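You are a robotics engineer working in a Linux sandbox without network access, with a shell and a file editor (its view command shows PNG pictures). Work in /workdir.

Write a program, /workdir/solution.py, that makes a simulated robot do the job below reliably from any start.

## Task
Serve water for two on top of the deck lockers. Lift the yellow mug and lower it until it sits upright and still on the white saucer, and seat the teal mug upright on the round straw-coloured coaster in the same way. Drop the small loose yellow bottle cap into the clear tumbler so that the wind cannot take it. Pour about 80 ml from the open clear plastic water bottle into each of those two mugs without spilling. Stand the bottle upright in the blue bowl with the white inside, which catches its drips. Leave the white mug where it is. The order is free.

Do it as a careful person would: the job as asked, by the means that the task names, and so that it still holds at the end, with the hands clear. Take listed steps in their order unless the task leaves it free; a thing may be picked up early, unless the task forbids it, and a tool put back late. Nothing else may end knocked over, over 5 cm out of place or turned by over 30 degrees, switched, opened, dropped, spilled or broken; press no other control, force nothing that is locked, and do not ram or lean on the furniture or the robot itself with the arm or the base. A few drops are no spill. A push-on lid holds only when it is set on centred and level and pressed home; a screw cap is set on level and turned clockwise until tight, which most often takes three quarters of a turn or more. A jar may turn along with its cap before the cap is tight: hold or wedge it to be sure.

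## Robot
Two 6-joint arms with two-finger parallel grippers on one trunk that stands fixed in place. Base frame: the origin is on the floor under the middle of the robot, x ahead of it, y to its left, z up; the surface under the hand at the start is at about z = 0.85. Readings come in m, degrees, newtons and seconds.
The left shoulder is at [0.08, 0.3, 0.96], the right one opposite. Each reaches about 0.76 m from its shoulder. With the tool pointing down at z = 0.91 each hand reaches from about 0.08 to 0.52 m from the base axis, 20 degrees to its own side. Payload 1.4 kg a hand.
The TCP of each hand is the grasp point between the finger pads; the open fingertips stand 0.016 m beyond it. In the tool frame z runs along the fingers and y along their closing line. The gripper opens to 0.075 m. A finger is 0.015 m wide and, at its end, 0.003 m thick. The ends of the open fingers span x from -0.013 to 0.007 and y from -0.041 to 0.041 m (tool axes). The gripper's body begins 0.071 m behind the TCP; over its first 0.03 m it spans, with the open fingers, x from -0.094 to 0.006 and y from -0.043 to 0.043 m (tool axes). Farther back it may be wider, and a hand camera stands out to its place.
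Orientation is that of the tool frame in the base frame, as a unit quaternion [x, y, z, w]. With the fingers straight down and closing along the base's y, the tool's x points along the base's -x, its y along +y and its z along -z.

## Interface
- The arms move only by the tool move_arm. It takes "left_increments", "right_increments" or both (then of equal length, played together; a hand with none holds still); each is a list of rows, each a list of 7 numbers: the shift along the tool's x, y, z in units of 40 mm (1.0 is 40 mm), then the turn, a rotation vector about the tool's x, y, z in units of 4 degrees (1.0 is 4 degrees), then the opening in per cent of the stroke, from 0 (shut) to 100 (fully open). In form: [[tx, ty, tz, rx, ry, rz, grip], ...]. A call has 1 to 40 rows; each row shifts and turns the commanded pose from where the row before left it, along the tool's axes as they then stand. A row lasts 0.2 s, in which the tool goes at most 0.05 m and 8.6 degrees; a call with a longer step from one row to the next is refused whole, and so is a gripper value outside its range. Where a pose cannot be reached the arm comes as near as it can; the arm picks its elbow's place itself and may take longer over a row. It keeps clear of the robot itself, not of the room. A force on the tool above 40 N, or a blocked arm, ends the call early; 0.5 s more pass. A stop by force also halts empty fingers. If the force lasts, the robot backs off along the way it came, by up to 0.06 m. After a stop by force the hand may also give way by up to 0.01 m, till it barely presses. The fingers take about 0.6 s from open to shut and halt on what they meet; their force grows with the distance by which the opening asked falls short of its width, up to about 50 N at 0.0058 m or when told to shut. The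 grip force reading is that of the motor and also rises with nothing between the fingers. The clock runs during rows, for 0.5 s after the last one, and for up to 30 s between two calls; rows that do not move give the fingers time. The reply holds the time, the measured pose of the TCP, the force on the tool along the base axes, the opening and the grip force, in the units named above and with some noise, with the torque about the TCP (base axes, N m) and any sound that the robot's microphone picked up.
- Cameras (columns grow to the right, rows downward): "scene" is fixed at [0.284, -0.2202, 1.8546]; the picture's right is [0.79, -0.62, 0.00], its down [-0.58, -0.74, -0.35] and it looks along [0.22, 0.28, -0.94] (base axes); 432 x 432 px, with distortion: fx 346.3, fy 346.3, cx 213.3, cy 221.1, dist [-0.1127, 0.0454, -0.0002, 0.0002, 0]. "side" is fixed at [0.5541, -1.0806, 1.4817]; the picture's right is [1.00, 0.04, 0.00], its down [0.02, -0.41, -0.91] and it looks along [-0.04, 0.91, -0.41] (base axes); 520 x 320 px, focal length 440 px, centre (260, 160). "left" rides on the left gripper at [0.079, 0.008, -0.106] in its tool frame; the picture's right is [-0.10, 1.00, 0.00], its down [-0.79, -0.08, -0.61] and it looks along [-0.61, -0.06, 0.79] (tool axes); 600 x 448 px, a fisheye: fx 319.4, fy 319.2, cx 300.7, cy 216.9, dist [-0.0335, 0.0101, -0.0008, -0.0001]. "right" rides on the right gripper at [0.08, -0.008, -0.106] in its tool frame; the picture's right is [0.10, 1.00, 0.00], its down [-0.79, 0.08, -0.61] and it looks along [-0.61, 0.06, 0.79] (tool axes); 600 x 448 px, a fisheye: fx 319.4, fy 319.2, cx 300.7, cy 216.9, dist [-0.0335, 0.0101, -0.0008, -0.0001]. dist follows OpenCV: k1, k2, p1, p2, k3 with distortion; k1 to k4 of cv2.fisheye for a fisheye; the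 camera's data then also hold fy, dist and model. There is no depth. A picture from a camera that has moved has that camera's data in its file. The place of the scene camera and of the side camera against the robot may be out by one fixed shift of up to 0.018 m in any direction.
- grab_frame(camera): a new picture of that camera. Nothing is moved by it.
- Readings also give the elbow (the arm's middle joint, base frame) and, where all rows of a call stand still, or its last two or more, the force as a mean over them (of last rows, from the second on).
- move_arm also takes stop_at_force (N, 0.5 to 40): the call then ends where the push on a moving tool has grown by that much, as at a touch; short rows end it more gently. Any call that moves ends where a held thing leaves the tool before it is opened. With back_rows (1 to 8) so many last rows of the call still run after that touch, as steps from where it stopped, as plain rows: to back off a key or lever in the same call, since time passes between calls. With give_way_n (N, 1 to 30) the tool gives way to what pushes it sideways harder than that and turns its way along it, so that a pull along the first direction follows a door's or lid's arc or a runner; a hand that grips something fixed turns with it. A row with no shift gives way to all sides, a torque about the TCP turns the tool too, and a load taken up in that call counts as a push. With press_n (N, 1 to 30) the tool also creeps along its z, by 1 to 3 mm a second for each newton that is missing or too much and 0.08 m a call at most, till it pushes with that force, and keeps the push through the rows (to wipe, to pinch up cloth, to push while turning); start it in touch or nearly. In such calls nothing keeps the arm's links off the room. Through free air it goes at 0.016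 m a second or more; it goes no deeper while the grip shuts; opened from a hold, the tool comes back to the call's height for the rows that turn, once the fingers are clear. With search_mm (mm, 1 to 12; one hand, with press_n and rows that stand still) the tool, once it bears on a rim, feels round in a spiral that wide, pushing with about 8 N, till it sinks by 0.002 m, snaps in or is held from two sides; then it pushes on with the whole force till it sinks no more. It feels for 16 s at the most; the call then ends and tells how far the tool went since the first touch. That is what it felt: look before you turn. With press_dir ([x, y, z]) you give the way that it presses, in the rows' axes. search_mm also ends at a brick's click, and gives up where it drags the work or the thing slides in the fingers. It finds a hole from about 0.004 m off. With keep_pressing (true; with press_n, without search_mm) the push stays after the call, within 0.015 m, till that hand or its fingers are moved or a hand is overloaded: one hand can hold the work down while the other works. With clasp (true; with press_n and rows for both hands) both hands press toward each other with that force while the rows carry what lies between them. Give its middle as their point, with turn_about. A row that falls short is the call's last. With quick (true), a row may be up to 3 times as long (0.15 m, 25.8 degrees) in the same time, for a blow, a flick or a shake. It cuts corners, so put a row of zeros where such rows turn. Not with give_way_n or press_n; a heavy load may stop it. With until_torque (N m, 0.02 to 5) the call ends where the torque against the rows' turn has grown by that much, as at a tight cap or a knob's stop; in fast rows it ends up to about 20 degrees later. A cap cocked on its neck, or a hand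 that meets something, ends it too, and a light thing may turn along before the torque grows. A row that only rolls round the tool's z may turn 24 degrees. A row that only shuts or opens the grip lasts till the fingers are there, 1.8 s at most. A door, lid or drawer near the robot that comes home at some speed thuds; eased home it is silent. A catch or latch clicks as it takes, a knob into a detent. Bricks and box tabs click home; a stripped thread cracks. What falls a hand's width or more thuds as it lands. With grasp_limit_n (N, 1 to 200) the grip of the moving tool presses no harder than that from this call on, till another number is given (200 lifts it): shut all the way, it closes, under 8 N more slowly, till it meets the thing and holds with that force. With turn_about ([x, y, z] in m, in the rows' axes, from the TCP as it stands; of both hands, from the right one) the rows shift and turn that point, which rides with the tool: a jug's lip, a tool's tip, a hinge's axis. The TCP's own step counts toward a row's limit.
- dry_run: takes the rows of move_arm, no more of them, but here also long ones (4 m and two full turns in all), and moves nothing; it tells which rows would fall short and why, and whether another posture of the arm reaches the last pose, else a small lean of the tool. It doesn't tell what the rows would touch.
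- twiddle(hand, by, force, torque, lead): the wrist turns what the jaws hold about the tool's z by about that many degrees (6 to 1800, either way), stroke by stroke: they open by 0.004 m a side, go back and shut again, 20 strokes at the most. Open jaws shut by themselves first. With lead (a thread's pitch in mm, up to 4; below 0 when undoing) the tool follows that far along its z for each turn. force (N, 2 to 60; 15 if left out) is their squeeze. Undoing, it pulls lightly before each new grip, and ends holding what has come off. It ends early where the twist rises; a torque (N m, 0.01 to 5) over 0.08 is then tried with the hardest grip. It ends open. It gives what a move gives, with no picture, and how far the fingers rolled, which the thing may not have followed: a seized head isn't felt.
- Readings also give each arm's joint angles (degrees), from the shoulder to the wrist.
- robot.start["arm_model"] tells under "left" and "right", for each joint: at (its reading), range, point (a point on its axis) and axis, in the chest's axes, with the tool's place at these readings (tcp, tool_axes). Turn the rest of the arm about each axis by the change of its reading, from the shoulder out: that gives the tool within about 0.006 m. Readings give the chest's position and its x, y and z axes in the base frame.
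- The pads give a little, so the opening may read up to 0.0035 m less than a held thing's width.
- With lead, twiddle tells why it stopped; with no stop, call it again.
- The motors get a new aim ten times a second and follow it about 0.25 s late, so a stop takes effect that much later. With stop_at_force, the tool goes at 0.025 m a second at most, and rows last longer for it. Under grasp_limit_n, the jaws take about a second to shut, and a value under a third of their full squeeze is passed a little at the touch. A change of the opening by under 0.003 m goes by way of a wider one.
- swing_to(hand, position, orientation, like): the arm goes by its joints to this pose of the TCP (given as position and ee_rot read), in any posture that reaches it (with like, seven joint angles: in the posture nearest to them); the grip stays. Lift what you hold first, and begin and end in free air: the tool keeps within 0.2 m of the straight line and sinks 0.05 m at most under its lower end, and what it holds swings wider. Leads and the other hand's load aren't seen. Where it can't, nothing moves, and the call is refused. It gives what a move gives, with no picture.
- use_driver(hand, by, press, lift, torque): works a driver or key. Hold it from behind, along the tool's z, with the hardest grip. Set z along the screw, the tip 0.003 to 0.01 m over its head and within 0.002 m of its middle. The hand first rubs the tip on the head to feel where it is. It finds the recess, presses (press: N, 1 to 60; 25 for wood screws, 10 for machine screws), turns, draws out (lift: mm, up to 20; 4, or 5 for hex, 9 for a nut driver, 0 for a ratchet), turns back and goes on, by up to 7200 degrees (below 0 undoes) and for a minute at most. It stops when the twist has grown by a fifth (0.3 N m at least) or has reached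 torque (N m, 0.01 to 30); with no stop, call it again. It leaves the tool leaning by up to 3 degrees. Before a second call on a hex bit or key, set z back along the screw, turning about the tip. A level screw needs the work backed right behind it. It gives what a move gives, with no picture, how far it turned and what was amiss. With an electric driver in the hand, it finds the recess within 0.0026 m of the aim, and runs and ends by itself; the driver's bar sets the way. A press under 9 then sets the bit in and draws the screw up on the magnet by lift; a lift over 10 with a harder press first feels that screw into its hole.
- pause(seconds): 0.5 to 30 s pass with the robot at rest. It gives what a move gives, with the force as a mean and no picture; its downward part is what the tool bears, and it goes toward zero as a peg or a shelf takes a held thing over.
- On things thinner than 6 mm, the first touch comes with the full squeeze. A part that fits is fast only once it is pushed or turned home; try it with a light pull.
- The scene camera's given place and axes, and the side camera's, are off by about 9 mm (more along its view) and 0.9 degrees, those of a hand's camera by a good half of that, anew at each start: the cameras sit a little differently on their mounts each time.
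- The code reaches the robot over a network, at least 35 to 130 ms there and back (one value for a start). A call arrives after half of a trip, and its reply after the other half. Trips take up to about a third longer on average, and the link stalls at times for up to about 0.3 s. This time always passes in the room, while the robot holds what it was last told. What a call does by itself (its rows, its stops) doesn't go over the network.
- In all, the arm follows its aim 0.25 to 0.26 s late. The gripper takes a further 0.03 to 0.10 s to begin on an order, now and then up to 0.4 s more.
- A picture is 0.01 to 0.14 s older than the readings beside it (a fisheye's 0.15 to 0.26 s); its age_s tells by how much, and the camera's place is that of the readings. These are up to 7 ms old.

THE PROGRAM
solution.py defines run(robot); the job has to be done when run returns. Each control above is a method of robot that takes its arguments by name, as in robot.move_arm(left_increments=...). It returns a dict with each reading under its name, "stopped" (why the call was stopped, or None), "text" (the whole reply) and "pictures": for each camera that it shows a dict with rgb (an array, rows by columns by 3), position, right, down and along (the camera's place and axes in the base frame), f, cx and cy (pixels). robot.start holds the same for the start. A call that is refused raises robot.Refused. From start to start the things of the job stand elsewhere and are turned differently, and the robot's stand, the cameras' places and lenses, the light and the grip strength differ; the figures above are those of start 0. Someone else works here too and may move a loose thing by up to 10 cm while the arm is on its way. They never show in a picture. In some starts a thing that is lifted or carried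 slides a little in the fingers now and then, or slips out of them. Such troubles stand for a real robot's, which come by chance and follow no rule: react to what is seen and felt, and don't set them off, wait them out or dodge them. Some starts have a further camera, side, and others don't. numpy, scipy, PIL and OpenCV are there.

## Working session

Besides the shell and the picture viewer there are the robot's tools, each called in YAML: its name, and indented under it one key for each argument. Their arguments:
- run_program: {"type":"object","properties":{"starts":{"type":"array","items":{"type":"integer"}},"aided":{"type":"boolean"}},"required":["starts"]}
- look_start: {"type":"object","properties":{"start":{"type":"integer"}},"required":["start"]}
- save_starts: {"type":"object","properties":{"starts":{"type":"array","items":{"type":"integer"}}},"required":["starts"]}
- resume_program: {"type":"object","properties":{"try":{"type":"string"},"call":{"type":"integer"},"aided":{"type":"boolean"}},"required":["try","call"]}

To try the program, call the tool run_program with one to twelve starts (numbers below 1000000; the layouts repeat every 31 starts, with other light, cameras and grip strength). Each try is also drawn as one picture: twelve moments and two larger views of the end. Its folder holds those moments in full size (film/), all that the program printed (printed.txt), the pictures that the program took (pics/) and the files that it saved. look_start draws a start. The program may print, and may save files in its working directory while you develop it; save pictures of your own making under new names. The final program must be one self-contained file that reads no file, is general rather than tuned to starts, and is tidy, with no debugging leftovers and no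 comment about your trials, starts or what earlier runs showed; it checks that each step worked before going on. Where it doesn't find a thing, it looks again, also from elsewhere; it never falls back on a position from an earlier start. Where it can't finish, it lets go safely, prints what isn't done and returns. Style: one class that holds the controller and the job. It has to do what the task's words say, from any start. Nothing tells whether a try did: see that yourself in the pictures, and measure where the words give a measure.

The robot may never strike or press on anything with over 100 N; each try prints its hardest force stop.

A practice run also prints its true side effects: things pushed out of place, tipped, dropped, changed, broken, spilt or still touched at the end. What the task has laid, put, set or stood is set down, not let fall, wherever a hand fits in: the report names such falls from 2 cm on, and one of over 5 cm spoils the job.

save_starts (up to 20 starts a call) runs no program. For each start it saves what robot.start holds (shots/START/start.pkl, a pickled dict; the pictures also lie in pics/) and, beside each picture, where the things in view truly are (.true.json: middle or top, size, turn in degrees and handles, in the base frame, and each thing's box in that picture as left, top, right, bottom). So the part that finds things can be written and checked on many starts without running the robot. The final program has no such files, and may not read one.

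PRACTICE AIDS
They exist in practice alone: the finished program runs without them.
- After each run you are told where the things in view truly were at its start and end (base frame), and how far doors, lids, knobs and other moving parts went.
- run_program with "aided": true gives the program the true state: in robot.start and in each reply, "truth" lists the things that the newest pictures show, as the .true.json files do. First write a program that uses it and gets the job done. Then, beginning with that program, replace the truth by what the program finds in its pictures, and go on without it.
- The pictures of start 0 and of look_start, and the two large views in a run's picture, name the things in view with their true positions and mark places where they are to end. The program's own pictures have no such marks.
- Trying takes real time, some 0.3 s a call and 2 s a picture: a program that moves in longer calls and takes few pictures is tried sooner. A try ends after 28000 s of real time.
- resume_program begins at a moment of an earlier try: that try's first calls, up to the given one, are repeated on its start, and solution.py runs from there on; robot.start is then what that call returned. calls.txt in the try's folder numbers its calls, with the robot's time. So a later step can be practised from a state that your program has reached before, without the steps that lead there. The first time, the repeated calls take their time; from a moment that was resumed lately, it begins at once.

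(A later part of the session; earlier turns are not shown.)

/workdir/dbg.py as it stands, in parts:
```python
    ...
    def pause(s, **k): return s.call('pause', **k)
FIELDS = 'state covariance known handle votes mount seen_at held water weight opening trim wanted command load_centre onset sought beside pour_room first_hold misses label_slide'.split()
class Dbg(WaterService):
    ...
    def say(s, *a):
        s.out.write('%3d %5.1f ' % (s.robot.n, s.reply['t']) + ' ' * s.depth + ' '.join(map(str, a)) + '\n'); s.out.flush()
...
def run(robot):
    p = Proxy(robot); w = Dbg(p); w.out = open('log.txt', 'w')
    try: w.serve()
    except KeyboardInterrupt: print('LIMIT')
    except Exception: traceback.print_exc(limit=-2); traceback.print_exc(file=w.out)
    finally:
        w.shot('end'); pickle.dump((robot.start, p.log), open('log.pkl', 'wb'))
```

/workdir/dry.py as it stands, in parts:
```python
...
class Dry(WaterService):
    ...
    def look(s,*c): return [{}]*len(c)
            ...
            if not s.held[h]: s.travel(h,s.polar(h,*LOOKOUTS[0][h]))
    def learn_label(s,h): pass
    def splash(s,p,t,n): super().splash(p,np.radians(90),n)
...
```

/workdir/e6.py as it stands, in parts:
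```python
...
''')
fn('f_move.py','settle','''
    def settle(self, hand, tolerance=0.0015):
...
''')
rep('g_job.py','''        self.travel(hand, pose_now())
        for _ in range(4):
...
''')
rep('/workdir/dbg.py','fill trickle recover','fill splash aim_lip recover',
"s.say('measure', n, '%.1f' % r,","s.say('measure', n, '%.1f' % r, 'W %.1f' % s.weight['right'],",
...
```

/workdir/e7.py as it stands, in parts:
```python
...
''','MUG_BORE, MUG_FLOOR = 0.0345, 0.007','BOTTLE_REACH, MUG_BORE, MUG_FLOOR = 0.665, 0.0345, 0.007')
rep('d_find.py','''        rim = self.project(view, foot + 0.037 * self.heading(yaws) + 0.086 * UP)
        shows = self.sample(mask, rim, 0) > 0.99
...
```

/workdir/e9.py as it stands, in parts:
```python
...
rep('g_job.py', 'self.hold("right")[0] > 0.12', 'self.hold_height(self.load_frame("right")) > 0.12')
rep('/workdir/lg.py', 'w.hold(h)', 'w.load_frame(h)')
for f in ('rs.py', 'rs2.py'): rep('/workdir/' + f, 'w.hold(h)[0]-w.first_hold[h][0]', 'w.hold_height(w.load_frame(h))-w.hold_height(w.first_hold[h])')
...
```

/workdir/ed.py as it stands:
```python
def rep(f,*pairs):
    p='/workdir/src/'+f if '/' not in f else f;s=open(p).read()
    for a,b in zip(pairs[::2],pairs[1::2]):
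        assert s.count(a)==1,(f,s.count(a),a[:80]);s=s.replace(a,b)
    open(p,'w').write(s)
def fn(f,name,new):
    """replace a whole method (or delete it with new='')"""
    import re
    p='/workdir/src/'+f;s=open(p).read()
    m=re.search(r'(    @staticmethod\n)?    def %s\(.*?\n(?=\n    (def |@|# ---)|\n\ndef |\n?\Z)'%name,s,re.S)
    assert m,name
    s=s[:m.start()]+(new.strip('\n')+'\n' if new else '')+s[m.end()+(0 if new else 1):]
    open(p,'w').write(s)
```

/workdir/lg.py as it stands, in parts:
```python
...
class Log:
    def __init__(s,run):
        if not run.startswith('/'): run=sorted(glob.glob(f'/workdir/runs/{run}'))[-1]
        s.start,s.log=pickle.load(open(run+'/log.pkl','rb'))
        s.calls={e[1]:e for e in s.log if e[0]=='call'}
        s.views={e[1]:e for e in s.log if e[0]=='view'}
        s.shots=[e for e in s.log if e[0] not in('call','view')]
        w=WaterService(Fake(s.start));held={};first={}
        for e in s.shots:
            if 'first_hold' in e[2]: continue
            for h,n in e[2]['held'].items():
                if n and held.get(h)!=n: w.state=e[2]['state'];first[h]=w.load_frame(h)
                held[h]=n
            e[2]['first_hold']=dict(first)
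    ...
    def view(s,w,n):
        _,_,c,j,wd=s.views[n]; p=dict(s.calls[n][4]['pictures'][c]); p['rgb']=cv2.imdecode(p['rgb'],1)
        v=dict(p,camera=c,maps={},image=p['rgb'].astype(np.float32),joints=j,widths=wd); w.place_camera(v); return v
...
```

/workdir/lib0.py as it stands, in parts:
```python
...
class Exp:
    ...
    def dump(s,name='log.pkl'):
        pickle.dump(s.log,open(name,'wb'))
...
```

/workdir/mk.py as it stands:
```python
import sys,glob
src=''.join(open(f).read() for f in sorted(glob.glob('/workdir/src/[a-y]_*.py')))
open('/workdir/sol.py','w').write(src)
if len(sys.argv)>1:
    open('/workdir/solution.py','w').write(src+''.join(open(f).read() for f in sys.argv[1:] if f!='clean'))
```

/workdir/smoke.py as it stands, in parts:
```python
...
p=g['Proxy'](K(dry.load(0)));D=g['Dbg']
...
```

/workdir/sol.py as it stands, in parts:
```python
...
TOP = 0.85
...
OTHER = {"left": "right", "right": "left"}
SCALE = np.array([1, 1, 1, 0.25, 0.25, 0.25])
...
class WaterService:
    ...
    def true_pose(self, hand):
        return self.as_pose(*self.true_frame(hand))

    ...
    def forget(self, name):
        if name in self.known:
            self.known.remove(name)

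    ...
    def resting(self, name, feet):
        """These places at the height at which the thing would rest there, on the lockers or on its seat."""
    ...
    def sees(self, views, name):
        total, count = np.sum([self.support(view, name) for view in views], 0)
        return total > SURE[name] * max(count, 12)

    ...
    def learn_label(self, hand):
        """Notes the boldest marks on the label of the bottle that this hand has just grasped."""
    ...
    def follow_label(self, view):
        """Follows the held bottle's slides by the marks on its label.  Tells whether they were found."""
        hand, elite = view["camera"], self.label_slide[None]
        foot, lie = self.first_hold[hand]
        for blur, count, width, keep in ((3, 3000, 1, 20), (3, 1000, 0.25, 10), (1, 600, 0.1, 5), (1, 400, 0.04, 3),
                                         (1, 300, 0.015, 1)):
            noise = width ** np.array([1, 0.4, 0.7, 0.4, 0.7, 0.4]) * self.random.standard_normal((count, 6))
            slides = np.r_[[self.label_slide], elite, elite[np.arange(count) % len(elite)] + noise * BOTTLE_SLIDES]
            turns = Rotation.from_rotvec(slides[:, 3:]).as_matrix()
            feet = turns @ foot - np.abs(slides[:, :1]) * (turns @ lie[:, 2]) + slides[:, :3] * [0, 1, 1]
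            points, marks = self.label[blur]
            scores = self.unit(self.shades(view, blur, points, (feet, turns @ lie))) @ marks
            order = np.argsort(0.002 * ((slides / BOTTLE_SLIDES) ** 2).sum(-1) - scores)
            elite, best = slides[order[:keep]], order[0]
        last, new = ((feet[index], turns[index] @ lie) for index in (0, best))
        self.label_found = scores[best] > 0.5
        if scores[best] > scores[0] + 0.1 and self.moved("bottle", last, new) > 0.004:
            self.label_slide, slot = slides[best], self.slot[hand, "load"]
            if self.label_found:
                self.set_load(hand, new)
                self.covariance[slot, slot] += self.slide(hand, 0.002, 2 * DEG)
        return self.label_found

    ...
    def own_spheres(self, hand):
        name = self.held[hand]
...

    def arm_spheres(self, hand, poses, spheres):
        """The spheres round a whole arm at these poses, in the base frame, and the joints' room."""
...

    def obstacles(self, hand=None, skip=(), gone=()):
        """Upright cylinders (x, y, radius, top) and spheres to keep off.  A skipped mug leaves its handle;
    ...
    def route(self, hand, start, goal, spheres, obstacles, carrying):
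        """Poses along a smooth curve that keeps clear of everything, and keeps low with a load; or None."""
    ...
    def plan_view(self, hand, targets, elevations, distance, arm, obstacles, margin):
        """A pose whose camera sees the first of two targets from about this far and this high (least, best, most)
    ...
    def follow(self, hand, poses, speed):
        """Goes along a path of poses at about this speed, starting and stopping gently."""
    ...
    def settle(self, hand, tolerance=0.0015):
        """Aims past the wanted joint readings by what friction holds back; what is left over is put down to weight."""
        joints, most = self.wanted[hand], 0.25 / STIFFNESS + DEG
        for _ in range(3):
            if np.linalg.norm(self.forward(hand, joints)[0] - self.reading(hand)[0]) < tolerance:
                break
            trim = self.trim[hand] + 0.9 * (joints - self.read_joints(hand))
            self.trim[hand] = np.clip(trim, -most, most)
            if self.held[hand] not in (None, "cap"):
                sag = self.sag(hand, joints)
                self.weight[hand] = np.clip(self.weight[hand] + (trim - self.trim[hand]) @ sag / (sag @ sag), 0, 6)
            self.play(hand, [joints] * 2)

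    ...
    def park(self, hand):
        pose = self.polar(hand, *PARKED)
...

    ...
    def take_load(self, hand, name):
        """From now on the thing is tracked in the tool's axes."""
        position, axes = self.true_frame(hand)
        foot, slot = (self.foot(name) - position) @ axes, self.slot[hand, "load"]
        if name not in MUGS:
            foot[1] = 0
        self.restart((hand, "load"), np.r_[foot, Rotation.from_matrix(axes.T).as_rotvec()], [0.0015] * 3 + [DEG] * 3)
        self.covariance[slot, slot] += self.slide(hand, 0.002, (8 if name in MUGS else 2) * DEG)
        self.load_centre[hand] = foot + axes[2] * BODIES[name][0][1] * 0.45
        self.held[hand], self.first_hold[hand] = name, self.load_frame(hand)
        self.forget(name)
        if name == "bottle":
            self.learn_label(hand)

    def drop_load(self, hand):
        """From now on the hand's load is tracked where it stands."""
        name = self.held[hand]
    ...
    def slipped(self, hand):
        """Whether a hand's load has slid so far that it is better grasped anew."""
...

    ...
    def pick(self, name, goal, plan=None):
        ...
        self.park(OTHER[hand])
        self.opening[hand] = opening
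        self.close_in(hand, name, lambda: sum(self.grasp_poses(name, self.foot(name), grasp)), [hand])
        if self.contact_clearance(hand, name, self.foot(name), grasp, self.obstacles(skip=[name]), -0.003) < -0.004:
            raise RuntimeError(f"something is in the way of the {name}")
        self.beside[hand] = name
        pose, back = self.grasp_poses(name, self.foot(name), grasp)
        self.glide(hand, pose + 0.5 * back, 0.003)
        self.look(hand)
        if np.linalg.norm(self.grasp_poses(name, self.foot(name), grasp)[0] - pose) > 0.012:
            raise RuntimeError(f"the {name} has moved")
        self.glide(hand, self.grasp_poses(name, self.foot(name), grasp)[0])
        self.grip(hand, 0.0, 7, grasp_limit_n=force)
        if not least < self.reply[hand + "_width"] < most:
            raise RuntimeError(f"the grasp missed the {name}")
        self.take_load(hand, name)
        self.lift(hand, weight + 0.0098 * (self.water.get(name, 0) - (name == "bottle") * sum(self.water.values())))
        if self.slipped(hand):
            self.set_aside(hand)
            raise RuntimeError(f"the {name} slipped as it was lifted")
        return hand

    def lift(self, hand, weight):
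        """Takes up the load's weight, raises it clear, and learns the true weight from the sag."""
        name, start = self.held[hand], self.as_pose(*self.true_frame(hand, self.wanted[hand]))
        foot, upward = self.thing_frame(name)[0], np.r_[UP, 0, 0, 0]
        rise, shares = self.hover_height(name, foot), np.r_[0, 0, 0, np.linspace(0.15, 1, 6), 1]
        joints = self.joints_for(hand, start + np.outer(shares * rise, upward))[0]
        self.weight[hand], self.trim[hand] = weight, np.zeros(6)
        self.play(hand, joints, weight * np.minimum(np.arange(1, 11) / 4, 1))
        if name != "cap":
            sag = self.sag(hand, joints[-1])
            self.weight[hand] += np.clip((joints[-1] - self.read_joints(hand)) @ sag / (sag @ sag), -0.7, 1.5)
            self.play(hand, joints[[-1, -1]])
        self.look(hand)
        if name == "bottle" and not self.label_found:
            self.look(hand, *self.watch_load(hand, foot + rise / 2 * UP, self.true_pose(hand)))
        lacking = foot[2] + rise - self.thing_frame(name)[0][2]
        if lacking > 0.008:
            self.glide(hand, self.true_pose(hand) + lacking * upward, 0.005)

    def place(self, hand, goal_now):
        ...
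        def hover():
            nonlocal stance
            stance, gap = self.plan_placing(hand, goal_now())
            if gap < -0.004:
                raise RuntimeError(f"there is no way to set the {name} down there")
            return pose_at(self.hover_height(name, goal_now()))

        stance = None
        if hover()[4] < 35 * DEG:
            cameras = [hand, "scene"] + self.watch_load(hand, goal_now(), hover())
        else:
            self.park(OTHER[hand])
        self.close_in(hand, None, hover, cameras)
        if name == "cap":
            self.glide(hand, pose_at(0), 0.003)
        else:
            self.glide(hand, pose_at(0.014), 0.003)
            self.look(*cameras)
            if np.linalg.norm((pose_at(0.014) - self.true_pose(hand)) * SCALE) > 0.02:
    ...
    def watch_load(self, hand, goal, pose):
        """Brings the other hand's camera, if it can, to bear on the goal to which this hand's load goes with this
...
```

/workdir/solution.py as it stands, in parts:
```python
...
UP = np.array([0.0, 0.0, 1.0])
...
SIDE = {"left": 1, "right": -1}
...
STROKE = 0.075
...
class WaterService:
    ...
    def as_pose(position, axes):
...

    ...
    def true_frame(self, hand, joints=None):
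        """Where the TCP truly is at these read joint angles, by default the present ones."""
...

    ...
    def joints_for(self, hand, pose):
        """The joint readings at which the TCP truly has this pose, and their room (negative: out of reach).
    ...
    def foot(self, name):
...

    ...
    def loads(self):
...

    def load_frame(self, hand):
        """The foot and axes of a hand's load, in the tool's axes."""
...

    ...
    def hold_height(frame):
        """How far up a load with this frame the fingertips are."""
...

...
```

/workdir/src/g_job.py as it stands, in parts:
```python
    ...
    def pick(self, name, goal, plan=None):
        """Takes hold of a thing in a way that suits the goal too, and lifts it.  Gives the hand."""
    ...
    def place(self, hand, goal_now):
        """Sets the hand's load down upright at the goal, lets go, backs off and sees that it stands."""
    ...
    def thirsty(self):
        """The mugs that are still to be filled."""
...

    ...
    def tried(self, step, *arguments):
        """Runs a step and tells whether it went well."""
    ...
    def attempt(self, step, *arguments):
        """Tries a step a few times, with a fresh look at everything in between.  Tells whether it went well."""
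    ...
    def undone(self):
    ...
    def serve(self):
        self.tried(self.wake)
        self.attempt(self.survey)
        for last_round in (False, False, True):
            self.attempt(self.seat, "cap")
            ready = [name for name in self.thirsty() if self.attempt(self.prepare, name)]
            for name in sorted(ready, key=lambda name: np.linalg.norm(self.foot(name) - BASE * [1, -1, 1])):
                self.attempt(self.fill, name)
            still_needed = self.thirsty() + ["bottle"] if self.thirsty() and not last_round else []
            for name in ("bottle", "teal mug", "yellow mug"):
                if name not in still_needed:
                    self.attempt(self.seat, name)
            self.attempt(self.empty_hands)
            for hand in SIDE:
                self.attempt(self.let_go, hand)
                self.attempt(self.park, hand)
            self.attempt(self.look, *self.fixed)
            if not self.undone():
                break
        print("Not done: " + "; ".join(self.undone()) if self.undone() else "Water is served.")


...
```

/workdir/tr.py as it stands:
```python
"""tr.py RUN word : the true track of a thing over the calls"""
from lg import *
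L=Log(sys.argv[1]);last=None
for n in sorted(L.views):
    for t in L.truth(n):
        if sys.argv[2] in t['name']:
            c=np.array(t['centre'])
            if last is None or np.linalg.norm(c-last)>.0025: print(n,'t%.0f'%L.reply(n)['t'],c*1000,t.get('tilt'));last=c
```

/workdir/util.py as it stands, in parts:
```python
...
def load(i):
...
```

```bash
cd /workdir; export OMP_NUM_THREADS=1; cat > e.py <<'EOF'
from ed import *
rep('g_job.py','''            still_needed = self.thirsty() + ["bottle"] if self.thirsty() and not last_round else []
            for name in ("bottle", "teal mug", "yellow mug"):
                if name not in still_needed:
''','''            for name in ("bottle", "teal mug", "yellow mug"):
                if last_round or name not in self.thirsty():
''')
rep('/workdir/dbg.py',"pickle.dump((robot.start, p.log), open('log.pkl', 'wb'))","data = pickle.dumps((robot.start, p.log))\n        for k in range(0, len(data), 35000000): open('log%02d.part' % (k // 35000000), 'wb').write(data[k:k + 35000000])",
 "misses label_slide'","misses label_slide label_found'")
rep('/workdir/lg.py',"s.start,s.log=pickle.load(open(run+'/log.pkl','rb'))","s.start,s.log=pickle.loads(b''.join(open(f,'rb').read() for f in sorted(glob.glob(run+'/log*.p[ak]*'))))")
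EOF
python e.py; grep -l "log.pkl" *.py
cat > slidet.py <<'EOF'

class Dbg(Dbg):
    """Practice harness: only the bottle is handled, and at chosen lifts it is left behind by some centimetres."""
    lifts = 0
    def take_load(s, hand, name):
        super().take_load(hand, name); s.lifts += 1
        drop = {1: 0.055, 3: 0.058}.get(s.lifts)
        s.behind = drop
    behind = None
    def play(s, hand, joints, weights=None, **k):
        if s.behind and weights is not None and len(joints) == 10:
            drop, s.behind, name = s.behind, None, s.held[hand]
            start = s.as_pose(*s.true_frame(hand, s.wanted[hand])); end = s.as_pose(*s.true_frame(hand, joints[-1]))
            drop = min(drop, 0.137 - s.hold_height(s.load_frame(hand)))
            s.say('HARNESS drop', drop)
            s.opening[hand] = STROKE; super().play(hand, [s.wanted[hand]] * 4, np.zeros(4))
            up = s.joints_for(hand, start + np.outer(np.r_[np.linspace(0.2, 1, 5), 1, 1] * drop, np.r_[UP, 0, 0, 0]))[0]
            super().play(hand, up, np.zeros(7))
            s.opening[hand] = 0.0; super().play(hand, [up[-1]] * 7, np.zeros(7))
            if end[2] > start[2] + drop: super().play(hand, joints[-2:], weights[-2:])
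            else: joints[-1] = up[-1]
            return
        return super().play(hand, joints, weights, **k)
    def serve(s):
        s.tried(s.wake); s.attempt(s.survey); home = s.foot('bottle')
        s.attempt(s.seat, 'bottle')
        s.attempt(lambda: s.place(s.pick('bottle', home), lambda: home))
        s.attempt(s.seat, 'bottle')
        for hand in SIDE: s.attempt(s.park, hand)
        s.look(*s.fixed); print(s.undone())
EOF
python mk.py dbg.py slidet.py; python -c "import ast;ast.parse(open('/workdir/solution.py').read())"; python smoke.py; python dry.py 21 | tail -1
```

```text
dbgm.py
e.py
lib0.py
off.py
resume.py
solution.py
t2.py
t24.py
t3.py
t4.py
t5.py
util.py
x4.py
Water is served.
21 cap:l p66 bot:r p14 tea:r p21 yel:l p17 ^101 ^78 @0.54,0.06 bot:r p12 yel:l p40 gap 18 sim 404 cpu 12
```

```bash
cd /workdir; grep -c "look side" runs/026_*/log.txt
```

```text
runs/026_start217/log.txt:3
runs/026_start218/log.txt:5
runs/026_start219/log.txt:8
runs/026_start220/log.txt:11
runs/026_start221/log.txt:9
runs/026_start222/log.txt:15
runs/026_start223/log.txt:6
runs/026_start224/log.txt:9
runs/026_start225/log.txt:14
runs/026_start226/log.txt:16
runs/026_start227/log.txt:15
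runs/026_start229/log.txt:13
```

```bash
cd /workdir; grep -c "look side" runs/02[0-5]_*/log.txt | grep ":0"; ls shots/*/pics/000_side.png | wc -l; cat >> slidet.py <<'EOF'
    def __init__(s, robot):
        if robot.start['left_position'][0] * 1e4 % 2 < 1 or True:
            keep = int(robot.start['pictures']['scene']['rgb'].sum()) % 2
            if not keep: robot.start = dict(robot.start, pictures={k: v for k, v in robot.start['pictures'].items() if k != 'side'})
            print('side camera', keep)
        super().__init__(robot)
EOF
python mk.py dbg.py slidet.py; python -c "import ast;ast.parse(open('/workdir/solution.py').read())"
```

```text
runs/023_start113/log.txt:0
51
```

run_program:
  starts: [227,207,231,236]
  aided: true

```text
start 227: the program ran to its end; ended at 363 s after 240 calls; force stops 0; side effects: none; picture: runs/027_start227/film.png
truly, at the start (base frame, m): mug middle [0.51, -0.07, 0.894], turned -75.0 degrees; woven coaster middle [0.686, -0.106, 0.852], turned -57.0 degrees; lid middle [0.539, 0.27, 0.856], turned 0.0 degrees; deck tumbler middle [0.464, 0.163, 0.896], turned -9.0 degrees; mug middle [0.743, 0.268, 0.894], turned 84.0 degrees; saucer middle [0.7, 0.112, 0.86], turned 91.0 degrees; picnic water bottle middle [0.517, -0.187, 0.956], turned 171.0 degrees; bowl middle [0.651, -0.397, 0.879], turned 104.0 degrees; picnic mat middle [0.629, 0.579, 0.852]; mug middle [0.808, -0.42, 0.894], turned 0.0 degrees; game locker door middle [0.419, -0.245, 0.47], turned to 0.0 degrees (shut 0.0, open 95.0); towel locker door middle [0.419, 0.205, 0.47], turned to 0.0 degrees (shut 0.0, open 95.0); deck cloth middle [0.631, -0.671, 0.853]
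truly, at the end (base frame, m): mug middle [0.51, -0.07, 0.894], turned -75.0 degrees; woven coaster middle [0.686, -0.106, 0.852], turned -57.0 degrees; lid middle [0.539, 0.27, 0.856], turned 0.0 degrees; deck tumbler middle [0.464, 0.163, 0.896], turned -9.0 degrees; mug middle [0.743, 0.268, 0.894], turned 84.0 degrees; saucer middle [0.7, 0.112, 0.86], turned 91.0 degrees; picnic water bottle middle [0.652, -0.395, 0.965], turned 132.0 degrees; bowl middle [0.651, -0.397, 0.879], turned 104.0 degrees
truly, parts that move: game locker door turns from 0 (shut) to 95 (open) degrees: 0 at the start, 0 to 0 on the way, 0 at the end; towel locker door turns from 0 (shut) to 95 (open) degrees: 0 at the start, 0 to 0 on the way, 0 at the end
side camera 0
76 s: the bottle slipped as it was lifted
215 s: the bottle slipped as it was lifted
['the cap is not on or in the tumbler', 'the teal mug is not on or in the coaster', 'the yellow mug is not on or in the saucer', 'the teal mug holds 0 ml', 'the yellow mug holds 0 ml']

start 207: the program ran to its end; ended at 333 s after 216 calls; force stops 0; side effects: none; picture: runs/027_start207/film.png
truly, at the start (base frame, m): mug middle [0.589, 0.073, 0.894], turned 179.0 degrees; woven coaster middle [0.707, -0.053, 0.852], turned 45.0 degrees; lid middle [0.517, 0.37, 0.856], turned 0.0 degrees; deck tumbler middle [0.52, 0.214, 0.896], turned -103.0 degrees; mug middle [0.782, 0.339, 0.894], turned -8.0 degrees; saucer middle [0.667, 0.2, 0.86], turned 0.0 degrees; picnic water bottle middle [0.56, -0.08, 0.956], turned 45.0 degrees; bowl middle [0.588, -0.274, 0.879], turned -59.0 degrees; mug middle [0.786, -0.32, 0.894], turned 0.0 degrees; deck cloth middle [0.681, -0.571, 0.853]; towel locker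 door middle [0.469, 0.305, 0.47], turned to 0.0 degrees (shut 0.0, open 95.0); game locker door middle [0.469, -0.145, 0.47], turned to 0.0 degrees (shut 0.0, open 95.0)
truly, at the end (base frame, m): mug middle [0.589, 0.073, 0.894], turned 179.0 degrees; woven coaster middle [0.707, -0.053, 0.852], turned 45.0 degrees; lid middle [0.517, 0.37, 0.856], turned 0.0 degrees; deck tumbler middle [0.52, 0.214, 0.896], turned -103.0 degrees; mug middle [0.782, 0.339, 0.894], turned -8.0 degrees; saucer middle [0.667, 0.2, 0.86], turned 0.0 degrees; picnic water bottle middle [0.586, -0.273, 0.963], turned 22.0 degrees; bowl middle [0.588, -0.274, 0.879], turned -59.0 degrees
truly, parts that move: towel locker door turns from 0 (shut) to 95 (open) degrees: 0 at the start, 0 to 0 on the way, 0 at the end; game locker door turns from 0 (shut) to 95 (open) degrees: 0 at the start, 0 to 0 on the way, 0 at the end
side camera 1
95 s: the bottle slipped as it was lifted
213 s: the right arm has no free way
['the cap is not on or in the tumbler', 'the teal mug is not on or in the coaster', 'the yellow mug is not on or in the saucer', 'the teal mug holds 0 ml', 'the yellow mug holds 0 ml']

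start 231: the program ran to its end; ended at 318 s after 212 calls; force stops 0; side effects: none; picture: runs/027_start231/film.png
truly, at the start (base frame, m): mug middle [0.497, 0.02, 0.894], turned 0.0 degrees; woven coaster middle [0.698, -0.04, 0.852], turned 140.0 degrees; lid middle [0.468, 0.32, 0.856], turned 0.0 degrees; deck tumbler middle [0.532, 0.121, 0.896], turned -80.0 degrees; mug middle [0.747, 0.331, 0.894], turned -2.0 degrees; saucer middle [0.712, 0.196, 0.86], turned 91.0 degrees; picnic water bottle middle [0.552, -0.09, 0.956], turned -160.0 degrees; bowl middle [0.538, -0.256, 0.879], turned -58.0 degrees; mug middle [0.737, -0.37, 0.894], turned 0.0 degrees; deck cloth middle [0.631, -0.621, 0.853]; picnic mat middle [0.629, 0.629, 0.852]; towel locker door middle [0.419, 0.255, 0.47], turned to 0.0 degrees (shut 0.0, open 95.0); game locker door middle [0.419, -0.195, 0.47], turned to 0.0 degrees (shut 0.0, open 95.0)
truly, at the end (base frame, m): mug middle [0.497, 0.02, 0.894], turned 0.0 degrees; woven coaster middle [0.698, -0.04, 0.852], turned 140.0 degrees; lid middle [0.468, 0.32, 0.856], turned 0.0 degrees; deck tumbler middle [0.532, 0.121, 0.896], turned -80.0 degrees; mug middle [0.747, 0.331, 0.894], turned -2.0 degrees; saucer middle [0.712, 0.196, 0.86], turned 91.0 degrees; picnic water bottle middle [0.539, -0.253, 0.963], turned 177.0 degrees; bowl middle [0.538, -0.256, 0.879], turned -58.0 degrees
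truly, parts that move: towel locker door turns from 0 (shut) to 95 (open) degrees: 0 at the start, 0 to 0 on the way, 0 at the end; game locker door turns from 0 (shut) to 95 (open) degrees: 0 at the start, 0 to 0 on the way, 0 at the end
side camera 1
79 s: the bottle slipped as it was lifted
201 s: the right arm stopped: out of reach
['the cap is not on or in the tumbler', 'the teal mug is not on or in the coaster', 'the yellow mug is not on or in the saucer', 'the teal mug holds 0 ml', 'the yellow mug holds 0 ml']

start 236: the program ran to its end; ended at 406 s after 260 calls; force stops 0; side effects: bowl was pushed out of place; picture: runs/027_start236/film.png
truly, at the start (base frame, m): mug middle [0.496, -0.061, 0.894], turned 155.0 degrees; woven coaster middle [0.694, -0.061, 0.852], turned 111.0 degrees; lid middle [0.479, 0.27, 0.856], turned 0.0 degrees; deck tumbler middle [0.481, 0.068, 0.896], turned 175.0 degrees; mug middle [0.62, 0.26, 0.894], turned -129.0 degrees; saucer middle [0.68, 0.1, 0.86], turned 92.0 degrees; picnic water bottle middle [0.571, -0.225, 0.956], turned 138.0 degrees; bowl middle [0.534, -0.374, 0.879], turned -116.0 degrees; mug middle [0.748, -0.42, 0.894], turned 0.0 degrees; picnic mat middle [0.629, 0.579, 0.852]; game locker door middle [0.419, -0.245, 0.47], turned to 0.0 degrees (shut 0.0, open 95.0); towel locker door middle [0.419, 0.205, 0.47], turned to 0.0 degrees (shut 0.0, open 95.0); deck cloth middle [0.631, -0.671, 0.853]
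truly, at the end (base frame, m): mug middle [0.496, -0.061, 0.894], turned 155.0 degrees; woven coaster middle [0.694, -0.061, 0.852], turned 111.0 degrees; lid middle [0.479, 0.27, 0.856], turned 0.0 degrees; deck tumbler middle [0.481, 0.068, 0.896], turned 175.0 degrees; mug middle [0.62, 0.26, 0.894], turned -129.0 degrees; saucer middle [0.68, 0.1, 0.86], turned 92.0 degrees; picnic water bottle middle [0.496, -0.49, 0.957], turned 113.0 degrees; bowl middle [0.679, -0.52, 0.879], turned -108.0 degrees
truly, parts that move: game locker door turns from 0 (shut) to 95 (open) degrees: 0 at the start, 0 to 0 on the way, 0 at the end; towel locker door turns from 0 (shut) to 95 (open) degrees: 0 at the start, 0 to 0 on the way, 0 at the end
side camera 0
82 s: the bottle slipped as it was lifted
158 s: the bottle does not show where it was let go
216 s: the right arm has no free way
226 s: the right arm has no free way
234 s: the right arm has no free way
272 s: the bottle is not over its place
314 s: the bottle is not over its place
378 s: the bottle is not in its place
['the cap is not on or in the tumbler', 'the teal mug is not on or in the coaster', 'the yellow mug is not on or in the saucer', 'the bottle is not on or in the bowl', 'the teal mug holds 0 ml', 'the yellow mug holds 0 ml']
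```

```bash
cd /workdir; python mk.py; cat show.sh; python tr.py 027_start236 bowl; bash show.sh 027_start236 95 175 'settle|lip miss|plan_placing|-> \[\(\[' | cut -c1-215 | head -75
```

```text
# show.sh run from to [filter-out]
awk -v a=$2 -v b=$3 '$1>=a && $1<=b' runs/$1/log.txt | grep -v "${4:-zzzz}" | sed "s/np.float64//g;s/array//g;s/  */ /g;s/'TRUE', //;s/picnic water //;s/, 'mid'.*//" | cut -c1-190
3 t6 [ 534. -374.  879.] 0
131 t216 [ 549. -319.  879.] 0
161 t262 [ 553. -318.  883.] 6
166 t268 [ 547. -318.  879.] 0
181 t296 [ 544. -319.  879.] 0
211 t341 [ 591. -394.  879.] 0
216 t346 [ 635. -454.  879.] 0
221 t350 [ 679. -520.  880.] 0grep: Unmatched ( or \(
```

```bash
cd /workdir; for s in 207 231; do echo == $s; n=$(grep HARNESS runs/027_start$s/log.txt | tail -1 | awk '{print $1}'); bash show.sh 027_start$s $((n-1)) $((n+32)) 'settle|lip miss|plan_placing|-> \[\(\[|things' | cut -c1-215 | head -34; done
```

```text
== 207
== 231grep: Unmatched ( or \(
grep: Unmatched ( or \(
```

```bash
cd /workdir; bash show.sh 027_start236 120 225 'settle\|lip miss\|plan_placing\|-> .array\|things' | head -120
```

```text
120 196.6 lift right 4.6
120 196.6 HARNESS drop 0.05707803823875998
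126 204.7 look right coa92
126 204.7 load bottle foot [ 516.3 -364.6 77. ] tilt [ 2.7 -0.3] inhand [85.3 0. 15.2] [-55.8 -0.1 -13. ] W 4.9 w 58.6 run -0 ('bottle', [0.539, -0.371, 0.985], 'tilt', 0, [0.879, 1.092]
128 207.3 place right .
128 207.3 travel left [ 516. -122.2 1096.2 -67.2 24.4 83.4]
129 213.6 travel right [ 562.5 -221.7 963.5 8.8 13.1 -0.1]
132 215.9 LABEL True [12.1 0.2 8.4] [-0.4 13.6 -0.3]
132 215.9 locate bowl True [ 528. -369.7 850. ] [ 541.6 -315. 850. ]
132 215.9 look right coa92 bot16
132 215.9 look scene bow91 sau99 yel66 tea46 coa91 whi96 cap99 tum99 bot29
132 215.9 load bottle foot [ 519.5 -284.2 78. ] tilt [8.2 0.9] inhand [97.5 -0.2 7.2] [-56.9 0.4 -6.4] W 4.9 w 58.6 run 13 ('bottle', [0.552, -0.289, 0.997], 'tilt', 2, [0.89, 1.105]
132 215.9 travel right [ 561.8 -222.8 974.7 2.8 6.4 0.4]
132 215.9 !! RuntimeError('the right arm has no free way')
132 215.9 !! RuntimeError('the right arm has no free way')
132 215.9 recover
132 215.9 travel left [ 228.9 544.3 1097.2 53.9 60.5 -1.8]
133 222.9 survey
134 222.9 travel left [ 348.6 248.6 1116.8 -11.4 66.5 -2.1]
137 226.5 look left bow74 sau99 yel86 tea69 coa86 whi72 cap99 tum94 bot25
137 226.5 look right coa94 bot3
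137 226.5 load bottle foot [ 522. -285.1 87.9] tilt [7.4 1.7] inhand [89.9 -0.9 7.2] [-56.9 0.6 -7.1] W 4.9 w 58.6 run 5 ('bottle', [0.552, -0.289, 0.997], 'tilt', 2, [0.89, 1.105]
137 226.5 pick bottle [ 558. -222.5 850. ]
137 226.5 place right .
137 226.5 !! RuntimeError('the right arm has no free way')
137 226.5 recover
137 226.5 travel left [ 228.6 545. 1097.4 54.1 60.4 -1.9]
138 230.7 survey
139 230.7 travel left [ 348.7 248.6 1116.9 -11.3 66.5 -2.1]
142 234.4 look left bow73 sau99 yel86 tea72 coa87 whi72 cap99 tum94 bot23
142 234.4 look right coa93 bot12
142 234.4 load bottle foot [ 526.3 -284.9 89.6] tilt [6.1 1.9] inhand [87.5 -0.6 10.5] [-56.7 0.6 -8.3] W 4.9 w 58.6 run 3 ('bottle', [0.553, -0.289, 0.997], 'tilt', 2, [0.89, 1.105]
142 234.4 pick bottle [ 558. -222.5 850. ]
142 234.4 place right .
142 234.4 !! RuntimeError('the right arm has no free way')
142 234.4 recover
142 234.4 travel left [ 228.7 544.7 1097.6 54.2 60.4 -1.8]
143 238.7 survey
144 238.7 travel left [ 348.7 248.5 1117. -11.2 66.5 -2.1]
147 242.3 look left bow73 sau99 yel84 tea71 coa86 whi74 cap99 tum94 bot30
147 242.3 look right coa90 bot17
147 242.3 load bottle foot [ 527.2 -284.4 89.6] tilt [5.8 1.8] inhand [86.2 -0.7 11.3] [-56.6 0.7 -8.7] W 4.9 w 58.6 run 2 ('bottle', [0.553, -0.288, 0.997], 'tilt', 2, [0.89, 1.105]
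147 242.3 seat bottle
147 242.3 pick bottle [ 542. -314.2 857. ] None
147 242.3 place right .
147 242.3 travel left [ 484.4 -162.7 1117.3 -81.3 12.8 92.7]
148 250.5 travel right [ 544. -314.7 1022.9 -1.7 8.8 0.8]
150 250.5 look right coa91 bot25
150 250.5 look scene bow90 sau99 yel66 tea58 coa91 whi96 cap99 tum99 bot34
150 250.5 load bottle foot [ 527.1 -284.1 89.5] tilt [5.9 1.7] inhand [85.9 -0.7 11.1] [-56.6 0.8 -8.6] W 4.9 w 58.6 run 1 ('bottle', [0.553, -0.288, 0.997], 'tilt', 2, [0.889, 1.105]
150 250.5 travel right [ 543.8 -314.4 1022.6 -1.6 8.7 0.8]
154 253.1 look right bot20
154 253.1 look scene bow88 sau99 yel67 tea56 coa91 whi96 cap99 tum99 bot32
154 253.1 look left bow93 bot-1
154 253.1 load bottle foot [ 550.8 -311.4 89.8] tilt [-1.4 0.3] inhand [87.2 -1.7 18.8] [-56.5 1.2 -9.7] W 4.9 w 58.6 run 4 ('bottle', [0.563, -0.316, 1.006], 'tilt', 8, [0.894, 1.118]
163 262.2 LABEL False [12.1 0.2 8.4] [-0.4 13.6 -0.3]
163 262.2 WIDE bottle [129.1 0.1 25.4] [-55.8 -0.1 -13. ]
163 262.2 SLID bottle
163 262.2 look right coa88 bot31
163 262.2 look scene bow87 sau99 yel66 tea58 coa91 whi96 cap99 tum99 bot4
163 262.2 look left bow52 bot34
163 262.2 load bottle foot [ 565.8 -312.7 19. ] tilt [-10.8 -1. ] inhand [125. -1. 25.] [-55.6 0.3 -13.7] W 0.2 w 58.1 run 41 ('bottle', [0.562, -0.319, 0.969], 'tilt', 4, [0.86, 1.078]
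163 262.2 lift right 0.20838768434917299
167 267.5 look right bow40 coa91 bot27
167 267.5 look scene bow85 sau99 yel66 tea56 coa91 whi96 cap99 tum99 bot6
167 267.5 load bottle foot [ 520.1 -311.3 16.2] tilt [ 1.7 -2. ] inhand [125.2 -1.3 25. ] [-55.6 0.3 -13.8] W 1.7 w 58.1 run 41 ('bottle', [0.543, -0.319, 0.968], 'tilt', 6, [0.857, 1.078]
170 272.4 !! RuntimeError('the bottle is not over its place')
170 272.4 !! RuntimeError('the bottle is not over its place')
170 272.4 recover
170 272.4 travel left [ 229. 538.9 1095. 52.3 61.8 -2.9]
171 279.1 survey
172 279.1 travel left [ 348.7 248.4 1116.7 -11.6 66.8 -2.3]
175 282.8 look left bow81 sau99 yel85 tea71 coa85 whi73 cap99 tum92 bot44
175 282.8 look right bot34
175 282.8 load bottle foot [ 517.5 -312.4 84.9] tilt [ 1.9 -2. ] inhand [125.5 -1.2 24.1] [-55.6 0.3 -13.8] W 2.3 w 58.1 run 41 ('bottle', [0.543, -0.319, 1.038], 'tilt', 6, [0.927, 1.148]
175 282.8 seat bottle
175 282.8 set_aside right
175 282.8 place right .
175 282.8 travel left [ 469.2 -65.9 1089.1 -65.8 38.2 82.5]
176 290.6 travel right [ 502.9 -192.5 1004.6 13.6 14. 0.3]
179 292.9 LABEL True [ 9.7 0.1 10. ] [-0.1 10.7 -0.3]
179 292.9 look right tea66 coa93 bot6
179 292.9 look scene bow91 sau99 yel66 tea57 coa91 whi96 cap99 tum99 bot35
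179 292.9 load bottle foot [ 483. -237.5 96.9] tilt [12.9 0.4] inhand [95.7 -0.7 12.6] [-57. 0.8 -6. ] W 2.3 w 58.1 run 12 ('bottle', [0.514, -0.24, 1.015], 'tilt', 9, [0.903, 1.127]
179 292.9 travel right [ 494. -195.8 973.5 13.6 6. 0.8]
183 296.2 LABEL False [ 9.7 0.1 10. ] [-0.1 10.7 -0.3]
183 296.2 SLID bottle
183 296.2 WIDE bottle [126.2 0.1 24.7] [-55.8 -0.1 -13. ]
183 296.2 look right tea73 coa90 bot22
183 296.2 look scene bow89 sau99 yel66 tea59 coa91 whi96 cap99 tum99 bot35
183 296.2 look left bow96 tea93 whi72 bot72
183 296.2 load bottle foot [ 503. -193.6 2.9] tilt [0.6 0.3] inhand [127.4 -2.1 20.1] [-57.1 1.5 -4.5] W 2.3 w 58.3 run 44 ('bottle', [0.508, -0.196, 0.957], 'tilt', 0, [0.85, 1.064]
189 302.0 LABEL False [ 9.7 0.1 10. ] [-0.1 10.7 -0.3]
189 302.0 WIDE bottle [126.2 0.1 24.7] [-55.8 -0.1 -13. ]
189 302.0 SLID bottle
189 302.0 look right tea65 bot30
189 302.0 look scene bow90 sau99 yel66 tea59 coa91 whi96 cap99 tum99 bot40
189 302.0 look left bow97 tea93 whi74 bot77
189 302.0 load bottle foot [ 495.6 -195. 24.6] tilt [ 0.3 -0.8] inhand [129. -1.3 20.5] [-57.1 0.5 -4.8] W 3.1 w 58.3 run 46 ('bottle', [0.5, -0.198, 0.981], 'tilt', 1, [0.874, 1.088]
196 308.8 LABEL True [0.6 0.5 4.7] [-1. 1.9 -0.4]
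196 308.8 look right tea74 bot0
196 308.8 look scene bow90 sau99 yel66 tea58 coa91 whi96 cap99 tum99 bot26
196 308.8 look left bow87 tea93 whi71 bot12
196 308.8 load bottle foot [ 498.4 -192.9 53. ] tilt [-6.7 -1.9] inhand [89.3 -0.4 18.6] [-56.1 0.3 -11.6] W 3.2 w 58.3 run 5 ('bottle', [0.501, -0.197, 0.97], 'tilt', 1, [0.863, 1.077]
196 308.8 lift right 3.205811394976368
199 313.5 look right tea66 bot-1
199 313.5 load bottle foot [ 505.5 -191.1 41.8] tilt [-8.9 -2.3] inhand [89.5 -0.4 18.3] [-56.1 0.3 -11.5] W 2.6 w 58.3 run 5 ('bottle', [0.504, -0.196, 0.957], 'tilt', 1, [0.85, 1.064]
199 313.5 !! RuntimeError('the bottle is not over its place')
199 313.5 !! RuntimeError('the bottle is not over its place')
199 313.5 !! RuntimeError('the bottle is not over its place')
199 313.5 recover
199 313.5 travel left [ 228.5 542.2 1095.8 53.9 61.5 -1.2]
200 322.3 survey
201 322.3 travel left [ 348.5 248.5 1116.8 -11.4 66.8 -2. ]
204 325.9 look left sau99 yel88 tea71 coa87 whi56 cap99 tum94 bot17
204 325.9 look right tea73 bot-4
204 325.9 load bottle foot [ 500. -193.2 46.1] tilt [-6.3 -1.9] inhand [85.3 -0.5 12.9] [-56.6 0.3 -8.9] W 2.6 w 58.3 run 1 ('bottle', [0.504, -0.197, 0.957], 'tilt', 1, [0.85, 1.064]
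204 325.9 seat bottle
204 325.9 pick bottle [ 537.3 -314.7 857. ] None
204 325.9 place right .
```

```bash
cd /workdir; for s in 207 231; do echo == $s; n=$(grep HARNESS runs/027_start$s/log.txt | tail -1 | awk '{print $1}'); bash show.sh 027_start$s $((n-1)) $((n+24)) 'settle\|lip miss\|plan_placing\|-> .array\|things' | head -30; done
```

```text
== 207
124 204.6 -> width 0.0583 40.5 err [0.4 0.5 0.2] None
125 204.6 lift right 4.6
125 204.6 HARNESS drop 0.055967974495283554
131 212.8 LABEL False [0.3 0.9 8.8] [-0.8 2.7 0.4]
133 212.8 WIDE bottle [133. 0.4 27.2] [-55.7 -0.1 -13.4]
133 212.8 SLID bottle
133 212.8 look right coa91 bot74
133 212.8 look scene bow89 sau99 yel70 tea72 coa91 whi90 cap99 tum97 bot34
133 212.8 look side bow97 sau99 yel78 tea77 coa95 cap98 tum71 bot61
133 212.8 load bottle foot [ 577.2 -268.3 28.2] tilt [ 1.7 -0.2] inhand [131.4 2.3 30.1] [-55.7 -0.7 -13.3] W 3.9 w 58.6 run 47 ('bottle', [0.583, -0.274, 0.984], 'tilt', 0, [0.878, 1.091]
133 212.8 !! RuntimeError('the right arm has no free way')
133 212.8 !! RuntimeError('the right arm has no free way')
133 212.8 recover
133 212.8 survey
135 212.8 travel left [ 351.7 249.5 1119. -7.5 66. 1.1]
138 218.7 LABEL False [0.3 0.9 8.8] [-0.8 2.7 0.4]
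140 218.7 WIDE bottle [135.1 0.4 13.1] [-56.8 -0.1 -7.5]
140 218.7 look left bow48 sau99 yel89 tea75 coa89 whi78 cap98 tum97 bot26
140 218.7 look right coa91 bot80
140 218.7 look scene bow89 sau99 yel70 tea71 coa91 whi90 cap99 tum96 bot34
140 218.7 look side bow97 sau99 yel79 tea76 coa95 cap98 tum69 bot61
140 218.7 load bottle foot [ 579.4 -268.1 28.4] tilt [ 1. -0.3] inhand [131. 2.5 31.8] [-55.6 -0.8 -13.8] W 3.9 w 58.6 run 47 ('bottle', [0.583, -0.274, 0.985], 'tilt', 0, [0.878, 1.091]
140 218.7 pick bottle [554.6 -75.2 850. ]
140 218.7 place right .
140 218.7 travel left [ 512.1 32. 1093.6 -70.9 41.6 63.6]
141 227.7 travel right [ 555.6 -75.5 1011.8 24.4 14. -0.8]
144 231.0 LABEL False [-51.2 -0.1 2.9] [-0.5 -1.1 -0.1]
145 231.0 WIDE bottle [135.9 0.4 27.9] [-55.7 -0.1 -13.4]
145 231.0 look right yel44 tea46 bot78
145 231.0 look scene bow89 sau99 yel70 tea69 coa91 whi90 cap99 tum97 bot53
== 231
111 169.8 -> width 0.0595 40.0 err [0.4 0.9 1.1] None
112 169.8 lift right 4.6
112 169.8 HARNESS drop 0.05463777071490278
118 177.8 LABEL True [-47.5 -0.4 -4.2] [ 0.5 -7.1 -0.2]
118 177.8 look right yel35 coa93 bot52
118 177.8 load bottle foot [ 556.6 -256. 36.5] tilt [-5.1 -0.4] inhand [125.8 -1.3 40.1] [-53.8 0.4 -19.7] W 4.2 w 59.3 run 41 ('bottle', [0.543, -0.256, 0.992], 'tilt', 1, [0.885, 1.099]
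120 181.7 set_aside right
120 181.7 place right .
120 181.7 travel left [ 585.3 -121. 1051.1 -45.9 26.3 -112. ]
121 188.1 travel right [ 681.3 -242.7 1008.9 44.9 20.1 0.4]
124 191.1 look right yel52 bot40
124 191.1 look scene bow88 sau99 yel64 tea70 coa91 whi62 cap99 tum99 bot65
124 191.1 load bottle foot [ 674.4 -224.2 44.2] tilt [1.4 1.8] inhand [128.7 -3.7 33.7] [-55. 2. -15.8] W 4.2 w 59.3 run 43 ('bottle', [0.673, -0.22, 1.002], 'tilt', 2, [0.894, 1.109]
124 191.1 travel right [ 679.3 -249.9 1010. -41.1 16. 2.1]
128 196.2 look right bot55
128 196.2 look scene bow80 sau99 yel64 tea68 coa91 whi71 cap99 tum99 bot66
128 196.2 look left bow98 tea81 whi80 bot63
128 196.2 load bottle foot [ 682.3 -247. 34.3] tilt [-2.3 -0.5] inhand [129. -3.7 33.5] [-54.9 1.8 -16.2] W 4.2 w 59.3 run 43 ('bottle', [0.675, -0.247, 0.99], 'tilt', 3, [0.882, 1.098]
132 201.2 SWING right None z 1011 -> 1011
132 201.2 !! RuntimeError('the right arm stopped: out of reach')
132 201.2 !! RuntimeError('the right arm stopped: out of reach')
132 201.2 !! RuntimeError('the right arm stopped: out of reach')
132 201.2 recover
132 201.2 travel left [ 241.8 529.3 1084.9 55.5 65.6 1.6]
133 207.6 survey
135 207.6 travel left [ 362.3 250.5 1108.9 -9.6 71. 1.3]
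```

```bash
cd /workdir; export OMP_NUM_THREADS=1; for s in 227 207 231 236; do echo == $s; grep -A12 HARNESS runs/027_start$s/log.txt | grep "HARNESS\|LABEL\|WIDE\|load\|look left" | sed "s/np.float64//g;s/array//g;s/  */ /g;s/'TRUE', //;s/picnic water //;s/, 'mid'.*//" | cut -c1-190 | head -$([ $s = 227 ] && echo 14 || echo 4); done
cat > e.py <<'EOF'
from ed import *
rep('g_job.py','''        self.look(hand)
        if name == "bottle" and not self.label_found:
            self.look(hand, *self.watch_load(hand, foot + rise / 2 * UP, self.true_pose(hand)))
''','''        self.look(hand)
        if name == "bottle" and not self.label_found:
            watcher = self.watch_load(hand, foot + rise / 2 * UP, self.true_pose(hand)[None])
            views = self.look(*watcher, hand)
            if not self.label and watcher and self.sees(views[:1], name) and not self.slipped(hand):
                self.learn_label(hand)
''','''            cameras = [hand, "scene"] + self.watch_load(hand, goal_now(), hover())
''','''            cameras = [hand, "scene"] + self.watch_load(hand, goal_now(), self.free_way(hand, hover(), self.obstacles()))
''')
fn('g_job.py','watch_load','''    def watch_load(self, hand, goal, way):
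        """Brings the other hand's camera to bear on the goal of this one's load, clear of its way, if it can.
        Gives the cameras that then see it."""
        other = OTHER[hand]
        arm = self.arm_spheres(hand, way[np.linspace(0, len(way) - 1, 6).astype(int)], self.own_spheres(hand))[0]
        targets = goal + np.outer([0.09, 0.05], UP)
        for elevations, distance in (((30, 42, 55), 0.3), ((20, 32, 45), 0.42)):
            watch = self.plan_view(other, targets, elevations, distance, arm, self.obstacles(), 0.03)
            if watch is not None and not self.held[other]:
                self.travel(other, watch)
                return [other]
        self.park(other)
        return []
''')
rep('g_job.py','''            cameras = [hand, "scene"] + self.watch_load(hand, goal_now(), self.free_way(hand, hover(), self.obstacles()))
''','''            cameras += ["scene"] + self.watch_load(hand, goal_now(), self.free_way(hand, hover(), self.obstacles()))
''')
fn('f_move.py','travel','''    def laden(self, hand):
        return self.held[hand] not in (None, "cap")

    def free_way(self, hand, goal, obstacles):
        poses = self.route(hand, self.true_pose(hand), goal, self.own_spheres(hand), obstacles, self.laden(hand))
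        if poses is None:
            raise RuntimeError(f"the {hand} arm has no free way")
        return poses

    def travel(self, hand, goal, short=0.0):
        """Goes to a pose by a free way, or to where so much of the way is left."""
        poses = self.free_way(hand, goal, self.obstacles(hand))
        left = np.r_[np.cumsum(np.linalg.norm(np.diff(poses, axis=0) * SCALE, axis=-1)[::-1])[::-1], 0]
        if short and left[0] < short + 0.04:
            return
        self.trim[hand] = np.zeros(6)
        self.follow(hand, poses[left >= short], 0.1 if self.laden(hand) else 0.2)
''')
rep('f_move.py','''            if self.held[hand] not in (None, "cap"):
''','''            if self.laden(hand):
''','''        self.held[hand], self.first_hold[hand] = name, self.load_frame(hand)
        self.forget(name)
        if name == "bottle":
            self.learn_label(hand)
''','''        self.held[hand], self.first_hold[hand] = name, self.load_frame(hand)
        self.forget(name)
        if name == "bottle":
            self.label, self.label_found = {}, False
            if self.resting(name, self.foot(name))[2] == TOP:  # in the bowl, the rim would cover the label
                self.learn_label(hand)
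''')
rep('d_find.py','''        hand, elite = view["camera"], self.label_slide[None]
''','''        if not self.label:
            return False
        hand, elite = view["camera"], self.label_slide[None]
''')
EOF
python e.py; python mk.py dbg.py slidet.py; awk 'length>120' sol.py; sed -i 's/def learn_label(s,h): pass/def learn_label(s,h): s.label={1:1};s.label_found=True/' dry.py; python smoke.py; python dry.py 21 | tail -1
```

```text
== 227
 29 54.9 HARNESS drop 0.05128366094212729
 34 62.2 LABEL True [42.3 1.1 -2.4] [-0.6 -6.2 -0.5]
 34 62.2 load bottle foot [ 526.9 -187.9 2.3] tilt [-4.9 -0.3] inhand [129.5 0.4 34.6] [-54.5 0.2 -17.7] W 4.6 w 58.0 run 40 ('bottle', [0.517, -0.187, 0.957], 'tilt', 0, [0.85, 1.063]
 40 68.3 load bottle foot [ 518.4 -185.4 8.2] tilt [ 5.5 -0.3] inhand [133.4 1.8 28.5] [-55.9 -0.9 -12.5] W 4.6 w 58.0 run 44 ('bottle', [0.524, -0.184, 0.964], 'tilt', 5, [0.855, 1.073]
114 174.9 HARNESS drop 0.053796733223093626
120 183.0 LABEL True [-37.8 0.1 -0. ] [ 0.3 -1.6 -0.2]
120 183.0 load bottle foot [ 652. -398.6 36.8] tilt [-0.3 0. ] inhand [122.4 -2. 29.1] [-55.5 0.1 -14.3] W 4.1 w 58.6 run 36 ('bottle', [0.651, -0.396, 0.988], 'tilt', 0, [0.881, 1.095]
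== 207
 30 57.5 HARNESS drop 0.055
 35 64.9 LABEL False [-43.7 -0.1 1.3] [ 0.7 -3.7 -0.1]
 37 64.9 WIDE bottle [135.7 0.1 27.6] [-55.8 0.3 -13.2]
 37 64.9 load bottle foot [554. -74.4 -0.6] tilt [ 0.6 -0.1] inhand [133.3 2. 30.7] [-55.5 -0.7 -14.2] W 4.5 w 58.1 run 49 ('bottle', [0.56, -0.08, 0.957], 'tilt', 0, [0.85, 1.063]
== 231
 29 57.0 HARNESS drop 0.055
 34 64.0 LABEL True [45.6 0.1 -5.6] [ 0.6 -8.4 -0. ]
 34 64.0 load bottle foot [567.4 -89.7 4.4] tilt [-6.9 -2. ] inhand [126.1 -0.4 38.6] [-53.3 -0.1 -21. ] W 4.5 w 59.5 run 42 ('bottle', [0.553, -0.089, 0.957], 'tilt', 0, [0.85, 1.063]
 41 70.1 load bottle foot [557. -92.1 5.2] tilt [7.2 3.1] inhand [132.4 0. 31.6] [-55.5 0.3 -14.1] W 4.5 w 59.5 run 48 ('bottle', [0.565, -0.085, 0.962], 'tilt', 7, [0.852, 1.072]
== 236
 27 52.3 HARNESS drop 0.055
 32 59.3 LABEL False [-45.4 -1.3 0.8] [0.4 0.1 0.6]
 33 59.3 WIDE bottle [131.9 13.9 28.3] [-55.3 -5.9 -13.7]
 33 59.3 load bottle foot [ 562. -222.8 47.4] tilt [0.9 1.5] inhand [85.2 0. 16.9] [-55.5 1.2 -14.1] W 4.9 w 59.7 run -1 ('bottle', [0.571, -0.224, 0.957], 'tilt', 0, [0.85, 1.063]
Water is served.
21 cap:l p66 bot:r p14 tea:r p21 yel:l p17 ^101 ^78 @0.54,0.06 bot:r p12 yel:l p40 gap 17 sim 406 cpu 13
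```

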